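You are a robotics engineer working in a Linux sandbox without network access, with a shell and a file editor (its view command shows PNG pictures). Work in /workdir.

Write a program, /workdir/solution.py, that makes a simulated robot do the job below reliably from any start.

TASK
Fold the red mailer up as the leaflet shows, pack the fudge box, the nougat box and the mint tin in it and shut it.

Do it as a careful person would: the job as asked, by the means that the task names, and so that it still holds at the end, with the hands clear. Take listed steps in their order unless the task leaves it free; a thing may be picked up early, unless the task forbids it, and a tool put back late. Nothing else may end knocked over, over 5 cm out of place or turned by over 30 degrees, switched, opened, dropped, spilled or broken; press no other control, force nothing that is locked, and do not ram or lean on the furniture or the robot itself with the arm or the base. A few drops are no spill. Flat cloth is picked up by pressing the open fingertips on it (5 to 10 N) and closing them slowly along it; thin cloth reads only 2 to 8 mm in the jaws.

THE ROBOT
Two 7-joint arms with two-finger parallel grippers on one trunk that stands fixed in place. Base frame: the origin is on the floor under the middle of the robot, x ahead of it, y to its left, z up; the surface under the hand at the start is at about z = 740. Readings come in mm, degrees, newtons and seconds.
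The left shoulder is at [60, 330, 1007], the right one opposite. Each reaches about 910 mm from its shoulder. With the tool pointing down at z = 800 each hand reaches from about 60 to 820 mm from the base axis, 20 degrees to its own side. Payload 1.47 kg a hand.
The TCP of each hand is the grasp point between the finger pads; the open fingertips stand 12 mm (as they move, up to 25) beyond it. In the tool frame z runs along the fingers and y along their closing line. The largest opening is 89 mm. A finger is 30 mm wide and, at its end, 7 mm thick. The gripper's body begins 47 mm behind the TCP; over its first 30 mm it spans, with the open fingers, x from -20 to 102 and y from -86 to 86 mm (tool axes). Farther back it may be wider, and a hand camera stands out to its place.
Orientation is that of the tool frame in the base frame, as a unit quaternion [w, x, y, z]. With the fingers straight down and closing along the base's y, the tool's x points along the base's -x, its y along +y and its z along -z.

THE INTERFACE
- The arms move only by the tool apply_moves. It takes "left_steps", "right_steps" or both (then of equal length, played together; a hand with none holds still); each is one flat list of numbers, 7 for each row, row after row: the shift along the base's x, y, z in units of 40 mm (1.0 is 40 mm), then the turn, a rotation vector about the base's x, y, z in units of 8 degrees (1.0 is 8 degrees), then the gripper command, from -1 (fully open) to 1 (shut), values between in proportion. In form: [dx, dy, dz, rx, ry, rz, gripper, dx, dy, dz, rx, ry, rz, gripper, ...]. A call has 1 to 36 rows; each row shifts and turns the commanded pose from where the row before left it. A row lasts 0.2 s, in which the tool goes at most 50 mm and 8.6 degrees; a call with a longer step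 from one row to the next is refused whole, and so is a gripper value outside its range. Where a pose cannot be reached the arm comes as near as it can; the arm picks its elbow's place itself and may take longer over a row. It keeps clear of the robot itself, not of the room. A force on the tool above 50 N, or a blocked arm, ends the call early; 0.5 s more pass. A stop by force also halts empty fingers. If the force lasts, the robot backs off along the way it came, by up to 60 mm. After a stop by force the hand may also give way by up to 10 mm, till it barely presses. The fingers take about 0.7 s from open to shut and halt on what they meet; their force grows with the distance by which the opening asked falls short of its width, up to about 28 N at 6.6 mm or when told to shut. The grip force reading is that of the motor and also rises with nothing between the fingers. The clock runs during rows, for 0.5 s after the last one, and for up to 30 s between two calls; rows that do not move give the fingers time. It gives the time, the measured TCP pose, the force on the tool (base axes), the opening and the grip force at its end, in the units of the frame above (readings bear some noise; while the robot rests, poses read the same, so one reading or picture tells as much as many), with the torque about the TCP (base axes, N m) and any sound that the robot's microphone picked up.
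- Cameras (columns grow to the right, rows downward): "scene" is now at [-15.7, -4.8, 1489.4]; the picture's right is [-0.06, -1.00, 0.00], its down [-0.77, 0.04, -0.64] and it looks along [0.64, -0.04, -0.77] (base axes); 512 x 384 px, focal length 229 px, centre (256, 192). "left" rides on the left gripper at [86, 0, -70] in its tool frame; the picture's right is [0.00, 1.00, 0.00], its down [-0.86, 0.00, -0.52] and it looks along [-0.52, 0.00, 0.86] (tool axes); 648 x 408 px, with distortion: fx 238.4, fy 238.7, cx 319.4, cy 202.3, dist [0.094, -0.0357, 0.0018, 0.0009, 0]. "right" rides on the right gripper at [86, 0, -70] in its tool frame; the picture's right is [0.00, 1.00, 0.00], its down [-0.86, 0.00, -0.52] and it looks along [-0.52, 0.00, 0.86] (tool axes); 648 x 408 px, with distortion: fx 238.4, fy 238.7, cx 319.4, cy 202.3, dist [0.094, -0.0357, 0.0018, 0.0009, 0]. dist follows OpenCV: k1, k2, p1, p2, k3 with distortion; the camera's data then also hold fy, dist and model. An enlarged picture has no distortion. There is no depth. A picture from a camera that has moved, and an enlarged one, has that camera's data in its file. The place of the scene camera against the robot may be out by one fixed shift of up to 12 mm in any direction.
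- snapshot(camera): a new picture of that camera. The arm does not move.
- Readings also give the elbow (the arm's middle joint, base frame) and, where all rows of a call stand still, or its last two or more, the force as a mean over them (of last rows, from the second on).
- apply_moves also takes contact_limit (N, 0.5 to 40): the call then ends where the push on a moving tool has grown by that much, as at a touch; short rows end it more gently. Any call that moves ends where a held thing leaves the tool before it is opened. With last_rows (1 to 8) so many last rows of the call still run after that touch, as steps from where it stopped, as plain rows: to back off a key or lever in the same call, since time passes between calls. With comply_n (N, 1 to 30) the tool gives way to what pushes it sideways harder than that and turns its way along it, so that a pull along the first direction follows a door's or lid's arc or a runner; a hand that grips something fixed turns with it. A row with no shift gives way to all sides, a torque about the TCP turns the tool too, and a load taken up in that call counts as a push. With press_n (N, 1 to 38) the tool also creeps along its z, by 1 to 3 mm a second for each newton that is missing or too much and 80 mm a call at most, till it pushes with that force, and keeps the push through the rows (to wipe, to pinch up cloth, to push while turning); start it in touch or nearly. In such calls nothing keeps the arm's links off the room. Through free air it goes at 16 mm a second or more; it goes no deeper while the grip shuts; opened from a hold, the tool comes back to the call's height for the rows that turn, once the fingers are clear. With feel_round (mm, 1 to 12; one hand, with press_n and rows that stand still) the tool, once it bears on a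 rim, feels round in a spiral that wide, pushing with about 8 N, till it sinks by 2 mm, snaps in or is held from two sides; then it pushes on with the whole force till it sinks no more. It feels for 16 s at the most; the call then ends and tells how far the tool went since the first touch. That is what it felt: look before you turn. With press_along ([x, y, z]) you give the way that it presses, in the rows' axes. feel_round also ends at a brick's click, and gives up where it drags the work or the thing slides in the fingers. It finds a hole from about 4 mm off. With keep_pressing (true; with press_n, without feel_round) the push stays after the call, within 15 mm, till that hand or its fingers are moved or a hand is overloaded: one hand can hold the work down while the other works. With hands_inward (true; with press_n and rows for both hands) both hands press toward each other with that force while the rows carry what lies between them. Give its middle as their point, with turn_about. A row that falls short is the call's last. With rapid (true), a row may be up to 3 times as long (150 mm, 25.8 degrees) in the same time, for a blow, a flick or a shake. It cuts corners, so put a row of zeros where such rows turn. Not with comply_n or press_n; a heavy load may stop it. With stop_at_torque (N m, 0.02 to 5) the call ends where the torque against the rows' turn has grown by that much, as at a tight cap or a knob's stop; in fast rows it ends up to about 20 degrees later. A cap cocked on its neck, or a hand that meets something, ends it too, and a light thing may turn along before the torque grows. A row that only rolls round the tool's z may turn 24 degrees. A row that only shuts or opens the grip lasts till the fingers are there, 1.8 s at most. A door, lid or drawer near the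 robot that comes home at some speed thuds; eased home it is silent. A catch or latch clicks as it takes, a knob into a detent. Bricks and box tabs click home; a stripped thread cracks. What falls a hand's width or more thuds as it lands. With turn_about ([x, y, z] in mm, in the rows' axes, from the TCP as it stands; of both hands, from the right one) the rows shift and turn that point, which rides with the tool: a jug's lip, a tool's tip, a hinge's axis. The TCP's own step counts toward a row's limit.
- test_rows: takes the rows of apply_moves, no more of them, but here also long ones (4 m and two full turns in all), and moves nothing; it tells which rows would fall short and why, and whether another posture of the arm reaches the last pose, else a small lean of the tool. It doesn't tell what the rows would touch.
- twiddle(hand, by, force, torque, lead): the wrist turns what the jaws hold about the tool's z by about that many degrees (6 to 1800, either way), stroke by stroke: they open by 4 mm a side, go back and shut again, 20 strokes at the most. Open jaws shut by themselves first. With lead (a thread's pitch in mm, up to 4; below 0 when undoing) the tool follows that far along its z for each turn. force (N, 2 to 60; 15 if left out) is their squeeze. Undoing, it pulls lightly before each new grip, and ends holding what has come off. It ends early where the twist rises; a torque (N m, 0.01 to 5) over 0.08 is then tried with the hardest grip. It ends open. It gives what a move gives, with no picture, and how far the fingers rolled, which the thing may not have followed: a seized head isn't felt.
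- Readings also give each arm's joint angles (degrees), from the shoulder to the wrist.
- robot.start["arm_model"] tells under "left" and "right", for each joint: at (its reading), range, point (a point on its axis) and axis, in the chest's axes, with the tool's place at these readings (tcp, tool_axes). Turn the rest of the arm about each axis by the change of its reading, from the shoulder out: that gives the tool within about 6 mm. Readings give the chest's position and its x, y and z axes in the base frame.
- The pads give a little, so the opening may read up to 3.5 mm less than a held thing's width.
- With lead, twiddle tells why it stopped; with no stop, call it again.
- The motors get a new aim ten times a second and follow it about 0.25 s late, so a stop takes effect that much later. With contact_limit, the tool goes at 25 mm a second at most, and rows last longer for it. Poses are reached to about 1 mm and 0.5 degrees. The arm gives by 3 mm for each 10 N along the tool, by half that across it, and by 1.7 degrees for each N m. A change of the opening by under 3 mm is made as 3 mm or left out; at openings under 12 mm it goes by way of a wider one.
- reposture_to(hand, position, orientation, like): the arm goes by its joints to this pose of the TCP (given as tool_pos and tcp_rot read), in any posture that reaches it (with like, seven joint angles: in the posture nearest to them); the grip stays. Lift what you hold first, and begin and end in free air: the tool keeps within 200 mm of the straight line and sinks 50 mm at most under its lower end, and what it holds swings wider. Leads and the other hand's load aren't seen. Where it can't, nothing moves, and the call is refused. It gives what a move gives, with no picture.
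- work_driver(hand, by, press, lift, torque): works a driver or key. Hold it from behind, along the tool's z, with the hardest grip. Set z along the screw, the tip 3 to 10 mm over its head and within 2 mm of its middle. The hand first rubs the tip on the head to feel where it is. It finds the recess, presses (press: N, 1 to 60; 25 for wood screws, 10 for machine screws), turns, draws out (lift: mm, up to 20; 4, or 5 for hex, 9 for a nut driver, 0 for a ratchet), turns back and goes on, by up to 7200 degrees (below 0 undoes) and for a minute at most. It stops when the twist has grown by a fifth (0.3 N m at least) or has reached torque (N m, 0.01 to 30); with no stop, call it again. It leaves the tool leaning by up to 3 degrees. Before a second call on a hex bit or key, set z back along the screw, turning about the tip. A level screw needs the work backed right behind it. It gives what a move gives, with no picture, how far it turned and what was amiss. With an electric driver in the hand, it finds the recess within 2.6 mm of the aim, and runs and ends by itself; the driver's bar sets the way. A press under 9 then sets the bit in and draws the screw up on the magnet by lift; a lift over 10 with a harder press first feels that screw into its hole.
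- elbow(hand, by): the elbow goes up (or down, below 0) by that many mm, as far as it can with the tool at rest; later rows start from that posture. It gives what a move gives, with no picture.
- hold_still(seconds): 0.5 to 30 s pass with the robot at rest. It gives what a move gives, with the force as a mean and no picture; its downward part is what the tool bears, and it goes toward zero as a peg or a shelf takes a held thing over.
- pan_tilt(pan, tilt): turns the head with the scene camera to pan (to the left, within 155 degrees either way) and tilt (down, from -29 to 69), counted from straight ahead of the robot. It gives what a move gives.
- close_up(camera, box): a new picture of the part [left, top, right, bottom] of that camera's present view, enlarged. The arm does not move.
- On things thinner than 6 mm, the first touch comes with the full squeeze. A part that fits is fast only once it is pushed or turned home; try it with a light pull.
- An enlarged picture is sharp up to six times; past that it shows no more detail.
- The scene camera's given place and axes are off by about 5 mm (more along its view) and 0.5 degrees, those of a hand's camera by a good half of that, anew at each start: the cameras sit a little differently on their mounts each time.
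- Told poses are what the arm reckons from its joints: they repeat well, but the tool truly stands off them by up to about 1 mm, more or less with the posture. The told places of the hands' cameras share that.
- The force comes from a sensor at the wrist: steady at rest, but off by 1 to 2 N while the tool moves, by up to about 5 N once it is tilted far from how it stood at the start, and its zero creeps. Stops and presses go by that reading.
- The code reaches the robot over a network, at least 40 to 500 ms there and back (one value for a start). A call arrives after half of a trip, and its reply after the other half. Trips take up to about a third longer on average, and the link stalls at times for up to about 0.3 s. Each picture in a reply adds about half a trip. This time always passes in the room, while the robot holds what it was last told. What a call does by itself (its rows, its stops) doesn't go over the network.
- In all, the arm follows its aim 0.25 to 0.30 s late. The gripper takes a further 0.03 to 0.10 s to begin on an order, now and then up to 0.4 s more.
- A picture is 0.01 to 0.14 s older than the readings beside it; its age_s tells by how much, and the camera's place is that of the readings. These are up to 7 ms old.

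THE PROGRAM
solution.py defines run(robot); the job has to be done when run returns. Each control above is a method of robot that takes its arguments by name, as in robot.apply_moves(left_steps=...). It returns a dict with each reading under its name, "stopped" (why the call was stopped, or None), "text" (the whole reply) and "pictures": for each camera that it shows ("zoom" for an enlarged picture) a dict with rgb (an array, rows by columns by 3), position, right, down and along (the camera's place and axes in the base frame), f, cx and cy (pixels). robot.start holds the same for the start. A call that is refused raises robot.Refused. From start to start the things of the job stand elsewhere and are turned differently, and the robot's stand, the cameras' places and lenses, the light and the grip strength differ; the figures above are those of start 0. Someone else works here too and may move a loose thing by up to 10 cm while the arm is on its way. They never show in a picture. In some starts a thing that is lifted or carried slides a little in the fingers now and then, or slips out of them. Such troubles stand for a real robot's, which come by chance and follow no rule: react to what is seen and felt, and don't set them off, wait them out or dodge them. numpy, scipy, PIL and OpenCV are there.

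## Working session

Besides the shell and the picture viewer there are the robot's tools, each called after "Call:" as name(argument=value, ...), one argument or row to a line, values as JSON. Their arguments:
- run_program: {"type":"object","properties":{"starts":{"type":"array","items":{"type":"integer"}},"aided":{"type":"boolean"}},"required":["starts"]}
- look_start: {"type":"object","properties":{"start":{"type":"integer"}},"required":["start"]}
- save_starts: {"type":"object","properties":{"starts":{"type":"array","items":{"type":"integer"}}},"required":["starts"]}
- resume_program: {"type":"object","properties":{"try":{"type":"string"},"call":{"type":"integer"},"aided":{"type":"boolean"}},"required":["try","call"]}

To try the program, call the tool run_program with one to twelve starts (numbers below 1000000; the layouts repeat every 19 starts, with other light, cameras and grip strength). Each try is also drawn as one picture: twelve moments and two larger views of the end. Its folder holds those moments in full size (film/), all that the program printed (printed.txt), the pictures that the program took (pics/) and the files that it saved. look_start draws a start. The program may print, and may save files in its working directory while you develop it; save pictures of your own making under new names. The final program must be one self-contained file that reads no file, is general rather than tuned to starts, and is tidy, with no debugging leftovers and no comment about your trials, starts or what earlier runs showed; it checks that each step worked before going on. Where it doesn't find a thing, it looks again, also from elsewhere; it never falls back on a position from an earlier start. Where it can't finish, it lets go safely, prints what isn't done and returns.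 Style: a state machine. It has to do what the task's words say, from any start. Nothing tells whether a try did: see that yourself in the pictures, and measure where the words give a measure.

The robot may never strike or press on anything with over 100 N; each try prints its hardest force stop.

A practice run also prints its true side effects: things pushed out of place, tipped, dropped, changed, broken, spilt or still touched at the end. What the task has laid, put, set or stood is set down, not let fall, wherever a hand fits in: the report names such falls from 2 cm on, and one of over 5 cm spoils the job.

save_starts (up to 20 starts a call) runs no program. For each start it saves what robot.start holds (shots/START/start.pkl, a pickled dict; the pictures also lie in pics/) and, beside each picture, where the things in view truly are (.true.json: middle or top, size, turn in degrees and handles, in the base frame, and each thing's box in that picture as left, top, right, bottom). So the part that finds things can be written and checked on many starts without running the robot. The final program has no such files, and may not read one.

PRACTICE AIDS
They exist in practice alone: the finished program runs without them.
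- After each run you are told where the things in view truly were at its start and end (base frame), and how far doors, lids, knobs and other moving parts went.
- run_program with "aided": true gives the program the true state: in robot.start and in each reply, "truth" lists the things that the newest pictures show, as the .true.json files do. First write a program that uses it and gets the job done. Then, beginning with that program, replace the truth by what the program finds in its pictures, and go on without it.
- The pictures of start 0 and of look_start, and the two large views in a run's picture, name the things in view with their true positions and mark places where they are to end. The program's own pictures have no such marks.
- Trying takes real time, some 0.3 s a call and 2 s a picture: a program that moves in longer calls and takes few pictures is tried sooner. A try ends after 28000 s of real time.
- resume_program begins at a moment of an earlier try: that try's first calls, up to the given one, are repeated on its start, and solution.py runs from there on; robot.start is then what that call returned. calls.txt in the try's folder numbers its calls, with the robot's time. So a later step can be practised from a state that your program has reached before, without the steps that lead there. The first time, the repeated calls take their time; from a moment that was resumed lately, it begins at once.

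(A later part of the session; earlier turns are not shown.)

```bash
cd /workdir && ls && wc -l src/*.py && cat b.py && cat lg.sh && cat src/core.py
```

```text
__pycache__
b.py
dev.py
e.py
e1.py
fake.py
last.sh
lay.py
lg.sh
lib0.py
mont.py
off.py
pics
post.py
runs
shots
sim.py
solution.py
src
start0
summ.py
t1.py
t2.py
t3.py
t4.py
t5.py
vis.py
  214 src/core.py
  123 src/dev.py
  636 src/job.py
  280 src/mech_old.py
  280 src/mech_old2.py
  303 src/vision.py
 1836 total
"""b.py final | [stop=STATE] [from=RUNPREFIX:CALL] [state=STATE]"""
import sys,glob,base64,py_compile
a=dict(x.split('=') if '=' in x else (x,1) for x in sys.argv[1:])
src=''.join(open(f'src/{f}.py').read()+'\n' for f in('core','vision','job')).rstrip()+'\n'
if 'final' not in a:
    if 'from' in a:
        r,n=a.pop('from').split(':'); a['saved']=base64.b64encode(open(glob.glob(f'runs/{r}*')[0]+f'/st_{n}.pkl','rb').read()).decode()
    src+=f'\nCFG={a!r}\n'+open('src/dev.py').read()
open('solution.py','w').write(src); py_compile.compile('solution.py',doraise=True)
d=$(ls -d runs/${1:-*}* | tail -1); echo $d; cat $d/log.txt | tr -s ' ' | grep -v 'left the tool' | cut -c1-220 | sed -n "${2:-1},\$p"; tail -4 $d/printed.txt
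import numpy as np
import cv2
from scipy.spatial.transform import Rotation

# ---------------------------------------------------------------- geometry

MIRROR = np.diag([1.0, -1.0, 1.0])
AXES = {"x": (1.0, 0.0, 0.0), "y": (0.0, 1.0, 0.0), "z": (0.0, 0.0, 1.0)}
OPEN = 88.9
POSTURE = [-100.0, 60.0, 92.0, 148.0, 0.0, 45.0, -95.0]  # elbow outward, every joint far from its ends


def sin(deg):
    return np.sin(np.radians(deg))


def cos(deg):
    return np.cos(np.radians(deg))


def rot(axis, deg):
    axis = np.array(AXES[axis] if isinstance(axis, str) else axis, float)
    return Rotation.from_rotvec(axis * np.radians(deg)).as_matrix()


def from_quat(q):
    return Rotation.from_quat([q[1], q[2], q[3], q[0]]).as_matrix()


def turn_between(a, b):
    """Rotation vector, in degrees, that takes orientation a to b."""
    return np.degrees(Rotation.from_matrix(b @ a.T).as_rotvec())


def tool(camera, back=0.0, out=0.0):
    """Fingers down with the camera at that azimuth, the wrist then leaning out (+Y) and back (+X)."""
    return rot("y", back) @ rot("x", -out) @ rot("z", camera) @ np.diag([1.0, -1.0, -1.0])


def tip_length(opening):
    """How far the fingertips stand beyond the TCP; the fingers swing on 55 mm links."""
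    return np.sqrt(55.0 ** 2 - (opening / 2 - 8.9) ** 2) - 29.6


class Frame:
    def __init__(self, origin=(0, 0, 0), axes=np.eye(3)):
        self.origin = np.array(origin, float)
        self.axes = np.array(axes, float)

    @property
    def yaw(self):
        return np.degrees(np.arctan2(self.axes[1, 0], self.axes[0, 0]))

    def out(self, points):
        return np.asarray(points, float) @ self.axes.T + self.origin

    def into(self, points):
        return (np.asarray(points, float) - self.origin) @ self.axes

    def turned(self, axis, deg, about=(0, 0, 0)):
        """The frame turned about one of its own axes, laid through its point `about`."""
        axes = self.axes @ rot(axis, deg)
        return Frame(self.out(about) - axes @ np.array(about, float), axes)


class Pose:
    """The fingertips' middle, shifted by `offset` (tool axes), at `point`; written for the left hand."""

    def __init__(self, point, axes, opening, offset=(0, 0, 0)):
        self.point = np.array(point, float)
        self.axes = axes
        self.opening = opening
        self.offset = np.array(offset, float)

    def moved(self, shift=(0, 0, 0), draw=0.0, opening=None):
        """The same pose shifted, drawn back along the fingers, or with another opening."""
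        return Pose(self.point + shift - draw * self.axes[:, 2], self.axes,
                    self.opening if opening is None else opening, self.offset)


class Trouble(Exception):
    """A step did not work."""


# ---------------------------------------------------------------- arms

class Hand:
    def __init__(self, name, side):
        self.name = name
        self.side = side
        self.flip = np.eye(3) if side > 0 else MIRROR
        self.position = self.axes = self.opening = None

    def target(self, pose, frame):
        """TCP position, axes and opening in the base frame."""
        axes = frame.axes @ self.flip @ pose.axes @ self.flip
        reach = self.flip @ pose.offset + (0, 0, tip_length(pose.opening))
        return frame.out(self.flip @ pose.point) - axes @ reach, axes, pose.opening


class Arms:
    def __init__(self, robot):
        self.robot = robot
        self.left, self.right = Hand("left", 1), Hand("right", -1)
        self.hands = (self.left, self.right)
        self.reply = robot.start if "left_tool_pos" in robot.start else robot.hold_still(seconds=0.5)
        for hand in self.hands:
            self.adopt(hand)
            self.hand_opening(hand)

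    def hand_opening(self, hand):
        hand.opening = 0.0 if self.read(hand, "grasp_force") > 15 else float(self.read(hand, "opening"))

    def other(self, hand):
        return self.right if hand is self.left else self.left

    def read(self, hand, what):
        return np.array(self.reply[f"{hand.name}_{what}"], float)

    def adopt(self, hand):
        hand.position = self.read(hand, "tool_pos")
        hand.axes = from_quat(self.read(hand, "tcp_rot"))

    def tip(self, hand, frame, offset=(0, 0, 0)):
        """Where the fingertips are, as a Pose would give it."""
        reach = hand.flip @ np.array(offset, float) + (0, 0, tip_length(self.read(hand, "opening")))
        point = self.read(hand, "tool_pos") + from_quat(self.read(hand, "tcp_rot")) @ reach
        return hand.flip @ frame.into(point)

    def force(self, hand, frame):
        return hand.flip @ (self.read(hand, "ft_force") @ frame.axes)

    def wait(self, seconds):
        self.reply = self.robot.hold_still(seconds=seconds)

    def move(self, frame, paths, step=30.0, turn=7.5, touch=None):
        """Lead each hand through its poses, `step` mm a row. Returns whether a touch of `touch` N ended it."""
        paths = {hand: path if isinstance(path, list) else [path] for hand, path in paths.items()}
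        legs = [{hand: hand.target(path[min(k, len(path) - 1)], frame) for hand, path in paths.items()}
                for k in range(max(map(len, paths.values())))]
        return self.follow(legs, step, turn, touch)

    def shift(self, hand, by):
        self.follow([{hand: (hand.position + by, hand.axes, hand.opening)}], 15.0, 7.5)

    def follow(self, legs, step, turn, touch=None):
        hands = list(legs[0])
        marks = []
        now = {hand: (hand.position, hand.axes, hand.opening) for hand in hands}
        for leg in legs:
            count = int(np.ceil(max(1.0, *(np.linalg.norm(leg[h][0] - now[h][0]) / step for h in hands),
                                    *(np.linalg.norm(turn_between(now[h][1], leg[h][1])) / turn for h in hands))))
            for k in range(1, count + 1):
                marks.append({h: (now[h][0] + (leg[h][0] - now[h][0]) * k / count,
                                  Rotation.from_rotvec(np.radians(turn_between(now[h][1], leg[h][1])) * k / count)
                                  .as_matrix() @ now[h][1],
                                  now[h][2] + (leg[h][2] - now[h][2]) * k / count) for h in hands})
            now = leg
        for _ in range(6):
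            marks, stop = self.play(marks, touch)
            if not marks and not stop:
                return False
            if stop and "left the tool" not in stop:
                if touch:
                    return True
                raise Trouble(f"an arm was stopped: {stop}")
            marks = marks or [now]
        raise Trouble("an arm kept stopping")

    def play(self, marks, touch):
        """Send the marks as rows. Returns those not reached and why."""
        options = {"contact_limit": touch} if touch else {}
        while marks:
            batch, marks = marks[:36], marks[36:]
            steps = {}
            for hand in batch[0]:
                rows = []
                for mark in batch:
                    position, axes, opening = mark[hand]
                    rows += [*(position - hand.position) / 40, *turn_between(hand.axes, axes) / 8,
                             np.clip(1 - 2 * opening / OPEN, -1, 1)]
                    hand.position, hand.axes, hand.opening = position, axes, opening
                steps[hand.name + "_steps"] = [float(value) for value in rows]
            self.reply = self.robot.apply_moves(**steps, **options)
            if self.reply["stopped"]:
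                for hand in batch[0]:
                    self.adopt(hand)
                gaps = [sum(np.linalg.norm(mark[h][0] - h.position) + np.linalg.norm(turn_between(h.axes, mark[h][1]))
                            for h in mark) for mark in batch]
                return batch[int(np.argmin(gaps)):] + marks, str(self.reply["stopped"])
            if "out of reach" in self.reply["text"]:
                for hand in batch[0]:
                    self.adopt(hand)
                raise Trouble("a pose is out of reach")
        return [], None

    def unwind(self, hand, frame, pose):
        """Go to a pose in free air, into the posture that leaves the joints the most room."""
        position, axes, _ = hand.target(pose, frame)
        x, y, z, w = Rotation.from_matrix(axes).as_quat()
        self.reply = self.robot.reposture_to(hand=hand.name, position=[float(v) for v in position],
                                             orientation=[float(v) for v in (w, x, y, z)], like=POSTURE)
        self.adopt(hand)

    def twisted(self, hand):
        """Whether the elbow has wandered from where `unwind` puts it."""
        joints = self.read(hand, "joint angles")
        return abs(joints[4]) > 20 or joints[1] < 0

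    def grip(self, hand, opening):
        """Move the fingers alone and wait for them. Returns the opening that they come to."""
        hand.opening = opening
        self.play([{hand: (hand.position, hand.axes, opening)}], None)
        return float(self.read(hand, "opening"))
```

```bash
cd /workdir && cat src/job.py
```

```text
# ---------------------------------------------------------------- poses on the mailer, for the left hand

FINGER = np.array([(0, 0, 0), (0, 4, 0), (0, 13, -8.5)])  # a fingertip's outline, from its pad's edge
LOOK = Pose((-40, 190, 170), tool(-90, 0, 62), 80)
SURVEY = [Pose((30, 200, 210), tool(-90, 0, 60), OPEN), Pose((30, 170, 220), tool(-160), OPEN),
          Pose((80, 150, 220), tool(-25, 0, 10), OPEN)]
HOLD_DOWN = Pose((0, 84, 61), tool(-90, 0, 86), 70, (-15, 0, 0))
# The lid's way down: how far it gapes, how far the flap is folded, and the fingers' distances from their crease.
LEADING = [(65, 108, 32, 24), (46, 113, 32, 28), (35, 114, 32, 32), (25, 110, 28, 30), (18, 105, 21, 28)]
LEAN = 32.0  # of the hand that holds the front wall, to leave the other hand room
INSET = 72.0  # of the floor's middle from the table's edge, so that the front wall overhangs


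def on_front_wall(angle, along, normal=0.0, y=0.0):
    """A point `along` the front wall from its crease and `normal` off its middle plane, inward."""
    return np.array([-HALF_X - along * cos(angle) + normal * sin(angle), y,
                     CARD / 2 + along * sin(angle) + normal * cos(angle)])


def on_back_wall(angle, along, normal=0.0, y=0.0):
    return on_front_wall(angle, along, normal, y) * (-1, 1, 1)


def under_front_wall(angle):
    """One finger's pad under the front wall's rim."""
    lean = np.interp(angle, (0, 90, 135), (35, 38, 45))
    overlap = np.interp(angle, (0, 55), (14, 11))
    axes = tool(-90, -lean)
    if angle < 90 - lean:
        return Pose(on_front_wall(angle, WALL, -CARD / 2, 30) + overlap * axes[:, 2], axes, 28, (0, 14, 0))
    return Pose(on_front_wall(angle, WALL - overlap, -CARD / 2, 30), axes, 28, (0, 14, 0))


def handle(angle, lean, opening=0.0):
    """The grip on the front wall, with the wall at that angle and the wrist leaning out."""
    return Pose(on_front_wall(angle, 27, 0, 40), tool(-90, angle - 90, lean), opening)


def behind_flap(angle):
    """Shut fingers behind the flap, with the back wall, lid and flap in line at that angle."""
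    swing = np.interp(angle, (70, 146), (0, -32))  # keeps the wrist away from the shoulder
    return Pose(on_back_wall(angle, 176, -9, 52), rot("z", swing) @ tool(-90, 0, 65), 0)


def behind_back_wall(angle, y=66.0):
    return Pose(on_back_wall(angle, 40, -CARD / 2, y), tool(-90, 0, 68), 0, (0, 13, 0))


def behind_ear(back, wall, angle, radius=30.0):
    """A fingertip's corner behind a front or back ear that is folded to that angle."""
    point = on_front_wall(wall, 23, radius * sin(angle), 85 + radius * cos(angle)) * (-1 if back else 1, 1, 1)
    swing = np.interp(angle, (20, 100), (0, 25)) if back else 0
    return Pose(point, rot("z", swing) @ tool(-90, 0, 55 if back else 45), 0, (15, 0, 0))


def against_side(point, normal, lean, opening):
    """The inner finger touching the side's outer face at that point."""
    axes, profile = tool(-180, 0, lean), FINGER * (1, -1, 1)
    return Pose(point, axes, opening, profile[np.argmin(profile @ axes.T @ normal)] - (0, opening / 2, 0))


def raising_side(angle):
    """Shut fingers under the side, which is straight and raised to that angle."""
    along, normal = np.array([0, cos(angle), sin(angle)]), np.array([0, sin(angle), -cos(angle)])
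    lean = np.interp(angle, (20, 70), (38, 18))
    crease = np.array([np.interp(angle, (20, 60), (-26, -16)), HALF_Y, CARD / 2]) + normal * CARD / 2
    if angle < 90 - lean:
        return Pose(crease + 121.5 * along, tool(-180, 0, lean), 0, (0, -13, -16))
    return against_side(crease + 108 * along, normal, lean, 0)


def rolling_side(angle):
    """The inner finger rolling the inner wall over by that angle, the outer finger backing the outer wall."""
    along, normal = np.array([0, -sin(angle), cos(angle)]), np.array([0, cos(angle), sin(angle)])
    crease = np.array([-16, HALF_Y - 6.5 * sin(angle / 2), 59.75 + 6.5 * cos(angle / 2)])
    point = crease + 42 * along + normal * CARD / 2
    lean = np.interp(angle, (0, 90, 150), (18, 15, 0))
    opening = (92 - point[1]) / cos(lean) if angle >= 90 else np.interp(angle, (0, 60), (0, 53))
    return against_side(point, normal, lean, opening)


def swinging(part, angle, opening=None):
    """The front finger on a wing or the flap, folded to that angle; in the lid's frame.

    Unless the opening is given, the rear finger keeps behind the lid and backs it at the last.
    """
    crease, outward, lean, ahead, aside = {"wing": ((0, 77, 52), (0, 1, 0), 88, 36, 32),
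                                           "flap": ((0, -10, LID), (0, 0, 1), 0, 40, 34)}[part]
    axes, outward, forward = tool(-90, 0, lean), np.array(outward, float), np.array([-1.0, 0, 0])
    normal = outward * sin(angle) - forward * cos(angle)
    point = crease + aside * cos(angle) * outward + ahead * sin(angle) * forward + normal * CARD / 2
    if opening is None:
        opening = ahead + 14.0 if angle < 100 else np.interp(angle, (100, 130), (14, 2)) - point[0]
    profile = FINGER if opening else np.vstack([FINGER, FINGER * (1, -1, 1)])
    return Pose(point, axes, opening, profile[np.argmin(profile @ axes.T @ normal)] + (0, opening / 2, 0))


def at_flap(wall, gape, flap, along, normal=CARD / 2):
    """A point `along` the flap from its crease, or back along the lid if negative; the lid gapes by that angle."""
    slope = gape - flap if along > 0 else gape
    return (on_back_wall(wall, WALL, 0, -10) + LID * np.array([-cos(gape), 0, sin(gape)])
            + along * np.array([-cos(slope), 0, sin(slope)]) + normal * np.array([sin(slope), 0, cos(slope)]))


def astride(front, rear):
    """The two fingertips at these points."""
    x, _, z = rear - front
    return Pose((front + rear) / 2, tool(-90, -np.degrees(np.arctan2(z, x))), np.hypot(x, z))


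def on_lid(gape):
    """The rear fingertip on the lid, the other one well in front of the mailer."""
    return Pose(at_flap(90, gape, 0, -28), tool(-90, -20), 72, (0, -36, 0))


# ---------------------------------------------------------------- the job

class Job:
    """Each state is a method that does one step, checks it and names the next state."""

    def __init__(self, robot):
        self.robot = robot
        self.arms = Arms(robot)
        self.left, self.right = self.arms.hands
        self.mailer = {"x": 550.0, "y": 0.0, "z": 740.0, "yaw": 0.0}  # with its creases and the cameras' mounts
        self.items = [Item("fudge box", (74, 40, 20), None, -1), Item("mint tin", (60, 40, 18), GREEN, 1),
                      Item("nougat box", (76, 36, 19), BLUE, 0)]
        self.packed = []
        self.views = []
        self.bench = None  # where the mailer is worked on
        self.holder = self.held_at = None  # the hand on the front wall, and the mailer's frame when it took hold
        self.lean = self.rest_angle = 0.0  # of that hand, and of the wall when it is let go
        self.load = None  # the hand that carries an item, and its grip

    def run(self, state="survey"):
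        failures = {}
        while state != "done":
            try:
                state = getattr(self, state)()
            except (Trouble, self.robot.Refused) as trouble:
                failures[state] = failures.get(state, 0) + 1
                print(f"{state.replace('_', ' ')}: {trouble}")
                if not self.clear_hands() or failures[state] > (5 if state == "pack" else 2):
                    print(f"Not done: {state.replace('_', ' ')} and all that follows. The mailer is not shut.")
                    return
        print("The mailer is folded, packed and shut.")

    # -- moving

    @property
    def box(self):
        return placed(self.mailer)

    def go(self, hand, path, frame=None, **options):
        return self.arms.move(frame or self.box, {hand: path}, **options)

    def both(self, pose, frame, **options):
        self.arms.move(frame, dict.fromkeys(self.arms.hands, pose), **options)

    def press(self, hand, pose, by, frame=None):
        """Press down at the pose, aiming `by` past it."""
        self.go(hand, pose.moved((0, 0, 10)), frame, step=15)
        before = self.arms.read(hand, "ft_force")[2]
        self.go(hand, pose.moved(by), frame, step=3.5)
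        if self.arms.read(hand, "ft_force")[2] - before < 4:
            raise Trouble("the fingers met nothing to press on")

    def take_hold(self, hand, lean=LEAN):
        """Grip the front wall and set it upright."""
        if self.holder is not hand:
            self.let_go()
            self.look("front wall")
            grip = handle(self.mailer["front wall"], lean, 36)
            self.go(hand, [grip.moved(draw=110), grip.moved(draw=60)])
            self.go(hand, grip, step=15)
            self.holder, self.held_at, self.lean = hand, self.box, lean
            if not 1 < self.arms.grip(hand, 0) < 6:
                raise Trouble("the front wall is not in the jaws")
            self.rest_angle, self.mailer["front wall"] = self.mailer["front wall"], 90.0
            self.go(hand, handle(90, lean), turn=4)

    def let_go(self):
        if self.holder:
            hand, self.holder = self.holder, None
            self.go(hand, handle(self.rest_angle, self.lean), self.held_at, turn=4)
            self.arms.grip(hand, 36)
            self.go(hand, handle(self.rest_angle, self.lean, 36).moved(draw=70), self.held_at, step=15)
            self.mailer["front wall"] = self.rest_angle

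    def clear_hands(self):
        """Let go of everything and draw back. Returns whether that worked."""
        try:
            if self.load:
                self.put_back()
            for hand in sorted(self.arms.hands, key=lambda hand: hand is self.holder):
                if hand is self.holder:
                    self.let_go()
                elif hand.position[2] < self.mailer["z"] + 160:
                    self.arms.grip(hand, min(OPEN, max(hand.opening, self.arms.read(hand, "opening")) + 16))
                    self.arms.shift(hand, -75 * hand.axes[:, 2] + (0, 0, 10))
                self.arms.shift(hand, (0, 0, max(0.0, self.mailer["z"] + 240 - hand.position[2])))
        except (Trouble, self.robot.Refused) as trouble:
            print(f"drawing back: {trouble}")
            return False
        return True

    # -- looking

    def snap(self, camera):
        return View(camera, self.robot.snapshot(camera=camera)["pictures"][camera])

    def look(self, *creases):
        """Measure where the mailer is and how those creases stand, with the cameras of the free hands."""
        free = [hand for hand in self.arms.hands if hand is not self.holder]
        over = Frame(np.maximum(self.box.origin, (445, -np.inf, 0)), self.bench.axes)
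        for pose in (LOOK, LOOK.moved((0, 20, 90))):
            self.arms.move(over, {hand: pose for hand in free})
            for hand in filter(self.arms.twisted, free):
                self.arms.unwind(hand, over, pose)
            self.views = [self.snap(hand.name) for hand in free]
            state, share = self.measure(self.mailer, creases)
            if share < 0.6:
                state, share = self.measure(search_mailer(self.views, self.mailer, (126, 126), 32)[0], creases)
            if share >= 0.6:
                self.mailer = state
                return
        raise Trouble("the mailer doesn't look as it should")

    def measure(self, guess, creases):
        spread = {"x": 8, "y": 8, "yaw": 3, **dict.fromkeys(creases, 10)}
        state, _ = fit(self.views, mailer_faces, RED, guess, spread, (14, 10, 7))
        state.update({crease: guess.get(crease, 0.0) for crease in creases})
        for crease in creases:
            state[crease] = likeliest_angle(self.views, state, crease, state[crease] + np.arange(-96, 49, 8))
        return fit(self.views, mailer_faces, RED, state, spread, (10, 7, 5, 3, 3))

    def expect(self, crease, low, high):
        if not low <= self.mailer[crease] <= high:
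            raise Trouble(f"the {crease} stands at {self.mailer[crease]:.0f} degrees")

    # -- states: getting ready

    def survey(self):
        """Find the blank and the items, and calibrate the hands' cameras on the blank."""
        whole = {**self.mailer, "x": 550.0, "y": 0.0, "yaw": 0.0}
        for pan in (0, 30, -30):
            self.robot.pan_tilt(pan=pan, tilt=50)
            rough, score = search_mailer([self.snap(name) for name in ("scene", "left", "right")], whole, (300, 400), 88)
            if score > 0.8:
                break
        else:
            raise Trouble("the mailer is not to be seen")
        over = Frame((np.clip(rough["x"], 445, 530), np.clip(rough["y"], -100, 100), rough["z"]))
        for hand in sorted(self.arms.hands, key=lambda hand: hand.side * (rough["y"] - hand.position[1]), reverse=True):
            self.arms.unwind(hand, over, SURVEY[0])
        views = []
        for pose in SURVEY:
            self.both(pose, over)
            views += [self.snap(hand.name) for hand in self.arms.hands]
        mounts = {(hand.name, name): 3.0 if "shift" in name else 0.4 for hand in self.arms.hands for name in MOUNT}
        state, share = fit(views, mailer_faces, RED, search_mailer(views[:4], rough, (112, 112), 24)[0],
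                           {"x": 8, "y": 8, "z": 3, "yaw": 3, **mounts}, (14, 10, 7, 5, 3, 3, 2))
        if share < 0.7:
            raise Trouble("the pictures of the blank don't agree")
        self.mailer = state
        for item in self.items:
            item.search(views[2:4], {**state, "x": state["x"] + 40}, (170, 450))
        return "find_edge"

    def find_edge(self):
        """Feel for the table's front edge, and choose a place on it with room on both sides."""
        over = placed({**self.mailer, "y": 0, "yaw": 0})
        left, right = (over.out(hand.flip @ self.feel_edge(hand, over)) for hand in self.arms.hands)
        yaw = np.degrees(np.arctan2(right[0] - left[0], left[1] - right[1]))
        edge = Frame(((left[0] + right[0]) / 2, 0, self.mailer["z"]), rot("z", yaw))
        here = self.mailer["y"]
        sides = [y for item in self.items if item.state for y in block_faces(item.size, placed(item.state))[0][:, 1]]
        least = max([y for y in sides if y < here], default=here - 250) + 250
        most = min([y for y in sides if y > here], default=here + 250) - 250
        self.bench = Frame(edge.out((INSET, np.clip(0, least, most) if least < most else (least + most) / 2, 0)), edge.axes)
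        return "align"

    def feel_edge(self, hand, frame):
        self.go(self.arms.other(hand), LOOK.moved((50, 0, 0)), frame)
        for x in (-190, -230, -270):
            above = Pose((x, 100, 25), tool(-90), 0)
            self.go(hand, [above.moved((0, 0, 60)), above.moved((0, 0, -15))], frame)
            if not self.go(hand, above.moved((0, 0, -39)), frame, step=3, touch=4):
                touched = self.go(hand, above.moved((110, 0, -39)), frame, step=1.5, touch=4)
                tip = self.arms.tip(hand, frame)
                self.go(hand, [Pose(tip + (-10, 0, z), above.axes, 0) for z in (0, 100)], frame)
< truncated lines 293-349 >
...0, 0))
        side = Pose((0, 170, CARD), tool(-90, 0, 35), 50, (-15, 0, 0))
        if first < 30:
            self.go(holder, floor.moved((0, 25, 75)))
            self.press(holder, floor, (0, 0, -6))
            self.go(lifter, [behind_flap(a) for a in [*np.arange(first + 6, 81, 5), *range(75, 34, -5)]], step=16)
            self.go(holder, [floor.moved((0, 5, 20)), floor.moved((0, 80, 40))])
        self.press(holder, side, (0, -3, -7))
        self.go(lifter, [behind_flap(a) for a in np.linspace(max(first, 35), 146, 23)], step=16)
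        self.arms.wait(24)
        self.go(lifter, [behind_flap(a) for a in range(140, 69, -5)] + [behind_flap(70).moved((0, 110, 0))], step=16)
        self.go(holder, side.moved((0, 0, 40)), step=10)
        self.mailer["back wall"] = 81.0
        self.look("front wall", "back wall", "lid")
        self.expect("back wall", 68, 100)
        return "make_room"

    def tip_onto(self, holder, lifter, peg):
        """Rock the blank over the table's edge, so that the flap lifts and the other hand gets under it."""
        self.take_hold(holder, 0)
        brink = Frame(self.bench.out((21 - INSET, 0, 0)), self.bench.axes)
        self.arms.move(brink, {holder: handle(85, 0), lifter: peg.moved((0, 60, 60))}, step=15)
        self.go(holder, handle(90, 0), brink.turned("y", -13, (-21, 0, 0)), turn=3)
        self.go(lifter, [peg.moved((0, 50, 0)), peg], brink, step=15)
        self.go(holder, handle(85, 0), brink, turn=3)
        self.held_at = Frame(self.bench.out((np.interp(self.bench.origin[0], (450, 550), (4, -10)), 0, 0)), self.bench.axes)
        self.arms.move(self.held_at, {holder: handle(85, 0), lifter: peg}, step=10)
        self.mailer.update(x=self.held_at.origin[0], y=self.held_at.origin[1], yaw=self.held_at.yaw)
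        self.let_go()

    def make_room(self):
        """Slide the mailer away from the robot, if it is too near for the arms to reach it from the sides."""
        distance = 445 + abs(self.bench.origin[1]) / 4
        if self.mailer["x"] < distance - 15:
            hand = self.right if self.bench.origin[1] > 0 else self.left
            self.take_hold(hand, 0)
            self.held_at = Frame(self.bench.out((distance - self.bench.origin[0], 0, 0)), self.bench.axes)
            self.go(hand, handle(90, 0), self.held_at, step=10)
            self.mailer.update(x=self.held_at.origin[0], y=self.held_at.origin[1], yaw=self.held_at.yaw)
            self.let_go()
        return "fold_left_ears"

    def fold_left_ears(self):
        self.fold_ears(self.left)
        return "fold_right_ears"

    def fold_right_ears(self):
        self.fold_ears(self.right)
        return "right_back_wall"

    def fold_ears(self, hand):
        self.take_hold(self.arms.other(hand))
        ears = [f"{hand.name} front ear", f"{hand.name} back ear"]
        self.look("back wall")
        for back, ear in enumerate(ears):
            if self.mailer.get(ear, 0) < 60:
                wall, far = (np.clip(self.mailer["back wall"], 70, 80), 150) if back else (90, 140)
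                start = behind_ear(back, wall, -40, 38)
                self.go(hand, [start.moved((0, 60, 25)), start])
                self.go(hand, [behind_ear(back, wall, a) for a in range(-10, far + 1, 10)], step=6)
                self.arms.wait(6)
                self.go(hand, [behind_ear(back, wall, a) for a in range(far - 20, 49, -20)], step=12)
                self.go(hand, behind_ear(back, wall, 50).moved((0, 70, 25)))
                self.mailer[ear] = 86.0
        self.look("back wall", *ears)
        for ear in ears:
            self.expect(ear, 60, 140)

    def right_back_wall(self):
        """Folding the ears draws the back wall open; it has to stand upright before the sides close."""
        self.take_hold(self.left)
        self.look("back wall")
        first = self.mailer["back wall"] - 14
        self.go(self.right, [behind_back_wall(first, 175).moved((0, 0, 20)), behind_back_wall(first, 130), behind_back_wall(first)], step=20)
        self.go(self.right, [behind_back_wall(80), behind_back_wall(94)], step=4)
        self.arms.wait(4)
        self.go(self.right, [behind_back_wall(70), behind_back_wall(65, 130), behind_back_wall(65, 175).moved((0, 0, 20))], step=15)
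        self.mailer["back wall"] = 83.0
        self.look("back wall")
        self.expect("back wall", 76, 100)
        return "fold_right_side"

    def fold_right_side(self):
        self.fold_side(self.right)
        return "fold_left_side"

    def fold_left_side(self):
        self.fold_side(self.left)
        self.let_go()
        return "pack"

    def fold_side(self, hand):
        """Raise a side, roll its inner wall down over the ears and press the tab home."""
        holder = self.arms.other(hand)
        creases = [f"{hand.name} {part}" for part in ("outer wall", "wall top", "inner wall")]
        self.take_hold(holder)
        self.look("back wall", *creases)
        start = raising_side(13)
        self.go(hand, [start.moved((0, 35, 130)), start.moved((0, 8, 0), 50)])
        self.go(holder, handle(90, LEAN), self.held_at.turned("x", 7.5 * hand.side, (0, -95 * hand.side, 0)), turn=2)
        self.go(hand, [start.moved((0, 8, 0)), start], step=10)
        self.go(holder, handle(90, LEAN).moved((0, 0, -2)), self.held_at, turn=2)
        self.go(hand, [raising_side(a) for a in range(20, 91, 10)] + [rolling_side(a) for a in (15, 30, 45)], step=10)
        self.go(hand, [rolling_side(a) for a in (60, 75, 90, 105, 120, 135, 150, 160, 168, 175)], step=5)
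        pinch = Pose((-16, 84.75, rolling_side(180).point[2]), tool(-180), 0)
        self.go(hand, pinch.moved(opening=12), step=2)
        self.arms.grip(hand, 0)
        self.go(hand, pinch.moved((0, 0, -14)), step=1.5)
        self.arms.grip(hand, 26)
        self.go(hand, pinch.moved((0, 0, 60), opening=26), step=15)
        self.arms.grip(hand, 0)
        top = Pose((-14, 82, 61), tool(-180), 0)
        self.press(hand, top, (0, 0, -8))
        self.arms.wait(1.5)
        self.go(hand, [top.moved((0, 0, 20)), top.moved((-10, 60, 70))], step=20)
        self.mailer.update(dict.fromkeys(creases, 90.0))
        self.rest_angle = 90.0
        self.look("back wall", creases[0])
        self.expect(creases[0], 83, 97)

    # -- states: packing

    def pack(self):
        """Pack the next item: the two outer ones first, then the one between them."""
        self.look("back wall", "lid")
        if len(self.packed) == len(self.items):
            return "fold_lid_parts"
        item = self.items[len(self.packed)]
        hand, grip = self.pick(item)
        self.place(hand, item, grip)
        return "pack"

    def pick(self, item):
        """Grip the item across its width and lift it. Returns the hand and its grip, in the item's frame."""
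        length, width, height = item.size
        grip = Pose((-7, 0, 7 if item.slot else height - 8.5), tool(-180, -8), width + 12)
        if not item.state:
            self.search_table(item)
        hand = self.left if self.box.into(placed(item.state).origin)[1] > 0 else self.right
        aimed = None
        for _ in range(5):
            yaw = (item.state["yaw"] * hand.side + 10) % 180 - 10
            frame = placed({**item.state, "yaw": yaw * hand.side})
            if aimed and np.linalg.norm(frame.origin - aimed.origin) < 6 and abs(frame.yaw - aimed.yaw) < 8:
                break
            self.go(hand, [grip.moved((0, 0, 75 if aimed else 130), opening=OPEN)], frame)
            aimed = frame
            if not item.search([self.snap(hand.name)], item.state, (126, 126)):
                item.state = None
                raise Trouble(f"the {item.name} is not where it was")
        self.go(hand, grip.moved((0, 0, 30)), frame, step=15)
        if self.go(hand, grip, frame, step=4, touch=8):
            raise Trouble(f"the fingers landed on the {item.name}")
        if not width - 5 < self.arms.grip(hand, width - 3) < width + 3:
            raise Trouble(f"the {item.name} is not in the jaws")
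        self.load = hand, grip.moved(opening=width - 3), frame
        self.go(hand, self.load[1].moved((0, 0, 45)), frame, step=10)
        return self.load[:2]

    def search_table(self, item):
        for shift in ((30, 0, 0), (130, 130, 30)):
            self.both(SURVEY[1].moved(shift), self.box)
            views = [self.snap(hand.name) for hand in self.arms.hands]
            self.both(LOOK, self.box)
            if item.search(views, {**self.mailer, "x": self.mailer["x"] + 150}, (230, 520)):
                return
        raise Trouble(f"the {item.name} is not to be seen")

    def put_back(self):
        (hand, grip, frame), self.load = self.load, None
        self.arms.shift(hand, (0, 0, max(0.0, self.mailer["z"] + 100 - hand.position[2])))
        self.go(hand, [grip.moved((0, 0, 80)), grip.moved((0, 0, 20))], frame)
        self.go(hand, grip, frame, step=3, touch=4)

    def place(self, hand, item, grip):
        """Set the item down inside. Beside a wall the hand leans inward, since the fingers' backs slope."""
        length, width, height = item.size
        if item.slot:
            spot = Frame(self.box.out((3, item.slot * (23 + width / 2), CARD)), self.box.axes)
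            spot = spot.turned("x", 15 * item.slot, (0, -item.slot * width / 2, 0))
        else:
            middle = np.mean([self.box.into(placed(other.state).origin)[1] for other in self.packed])
            spot = Frame(self.box.out((3, middle, 25.5 - grip.point[2])), self.box.axes)

        def shifted(x, y, z):
            return Frame(spot.origin + self.box.axes @ (x, y * hand.side, z), spot.axes)

        self.go(hand, grip.moved((0, 0, 80)), self.load[2], step=15)
        self.go(hand, grip, shifted(-25, 190, 80), step=20, turn=6)
        self.go(hand, grip, shifted(-25, 0, 78), step=20)
        self.go(hand, grip, shifted(-2, 0, 68), step=10)
        self.go(hand, grip, shifted(0, 0, 30), step=5, touch=5)
        self.go(hand, grip, shifted(0, 0, 0), step=2.5, touch=4)
        self.arms.grip(hand, width + 6)
        self.load = None
        self.go(hand, grip.moved(opening=width + 6), shifted(-2, 0, 30), step=8)
        self.go(hand, grip.moved(opening=width + 6), shifted(-30, 0, 130))
        self.look()
        if not item.search(self.views, {**self.mailer, "z": self.mailer["z"] + CARD}, (21, 63)):
            item.state = None
            raise Trouble(f"the {item.name} is not in the mailer")
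        self.packed.append(item)

    # -- states: shutting

    def lid_frame(self):
        """Origin on the lid's crease, Z up the lid, X out of its back."""
        wall = self.mailer["back wall"]
        return Frame(self.box.out(on_back_wall(wall, WALL)), self.box.axes @ rot("y", 90 - wall - self.mailer["lid"]))

    def fold_lid_parts(self):
        """The wings are folded far, to clear the side walls; the flap only a little, so that it will hold the lid."""
        left, right = self.arms.hands
        self.look("back wall", "lid")
        lid = self.lid_frame()
        hold, between = Pose((0, 60, 54), tool(-90, 0, 88), 44), Pose((40, 170, 160), tool(-90, 0, 50), 0)
        self.arms.move(lid, {left: [hold.moved(draw=100), hold.moved(draw=12)], right: between}, step=20)
        self.go(left, hold.moved(opening=14), lid, step=4)
        if not 1 < self.arms.grip(left, 0) < 6:
            raise Trouble("the lid is not in the jaws")
        self.crease(right, lid, "flap", 120)
        self.go(right, [swinging("flap", 40, 0).moved(draw=40), between], lid)
        self.fold_wing(right, lid)
        self.go(right, HOLD_DOWN.moved((0, 50, 10)), step=15)
        self.press(right, HOLD_DOWN, (0, 0, -7))
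        self.arms.grip(left, 20)
        self.go(left, [hold.moved(draw=25, opening=20), hold.moved(draw=85, opening=30)], lid, step=15)
        self.fold_wing(left, lid)
        self.go(right, [HOLD_DOWN.moved((0, 0, 8)), HOLD_DOWN.moved((0, 70, 15))], step=10)
        self.mailer.update({"flap": 57.0, "left wing": 94.0, "right wing": 94.0})
        self.look("back wall", "lid", "flap", "left wing", "right wing")
        self.expect("flap", 40, 90)
        self.expect("left wing", 82, 125)
        self.expect("right wing", 82, 125)
        return "shut_lid"

    def crease(self, hand, lid, part, far):
        """Bend a wing or the flap over with shut fingers."""
        start = swinging(part, 0, 0).moved((14, 0, 0))
        self.go(hand, [start.moved(draw=50), start], lid, step=20)
        self.go(hand, [swinging(part, a, 0) for a in np.linspace(0, far, 9)], lid, step=7)
        self.go(hand, [swinging(part, a, 0) for a in np.linspace(far, 40, 5)[1:]], lid, step=12)

    def fold_wing(self, hand, lid):
        self.crease(hand, lid, "wing", 140)
        self.go(hand, swinging("wing", 40), lid, step=12)
        self.arms.grip(hand, hand.opening)
        self.go(hand, [swinging("wing", a) for a in (60, 80, 100, 115, 130, 145, 165)], lid, step=6)
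        self.arms.wait(4)
        back = [swinging("wing", a) for a in (140, 120, 100, 75)]
        self.go(hand, back + [back[-1].moved(draw=70)], lid, step=12)

    def shut_lid(self):
        """Lead the lid down with the flap bent in, so that it passes inside the front wall, and press it shut."""
        left, right = self.arms.hands
        self.look("back wall", "lid", "flap")
        wall = self.mailer["back wall"]
        gape = 180 - wall - self.mailer["lid"]
        self.go(right, HOLD_DOWN.moved((0, 60, 12)), step=20)
        self.press(right, HOLD_DOWN, (0, 0, -7))
        self.go(left, [Pose((30, 150, 225), tool(-90, 0, 30), 50), Pose((20, -10, 215), tool(-90), 50)])
        if gape > 25:
            if gape > 70:
                first = astride(at_flap(wall, gape, 113, 31), at_flap(wall, gape, 113, -12))
                wide = first.moved((10, 0, 0), opening=first.opening + 16)
            else:
                rim = at_flap(wall, gape, self.mailer["flap"], FLAP)
                first = astride(rim + (0, 0, -18), at_flap(wall, gape, 0, -18))
                wide = first.moved((0, 0, 2), opening=first.opening + 10)
            self.go(left, wide.moved(draw=45))
            self.go(left, [wide, first], step=5)
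            for lid, flap, front, rear in LEADING:
                if lid < gape:
                    self.go(left, astride(at_flap(wall, lid, flap, front), at_flap(wall, lid, flap, -rear)), step=4, turn=4)
                    self.arms.wait(0.5)
        self.go(left, on_lid(min(gape + 10, 15) if gape > 25 else gape + 25), step=4)
        self.go(left, on_lid(-8), step=3)
        self.arms.wait(6)
        self.go(left, [on_lid(15), on_lid(15).moved((0, 0, 60))], step=8)
        self.go(right, [HOLD_DOWN.moved((0, 0, 8)), HOLD_DOWN.moved((0, 70, 15))], step=10)
        self.mailer.update({"back wall": 90.0, "lid": 91.0, "flap": 89.0})
        self.look("lid")
        self.expect("lid", 85, 100)
        return "done"


def run(robot):
    Job(robot).run()
```

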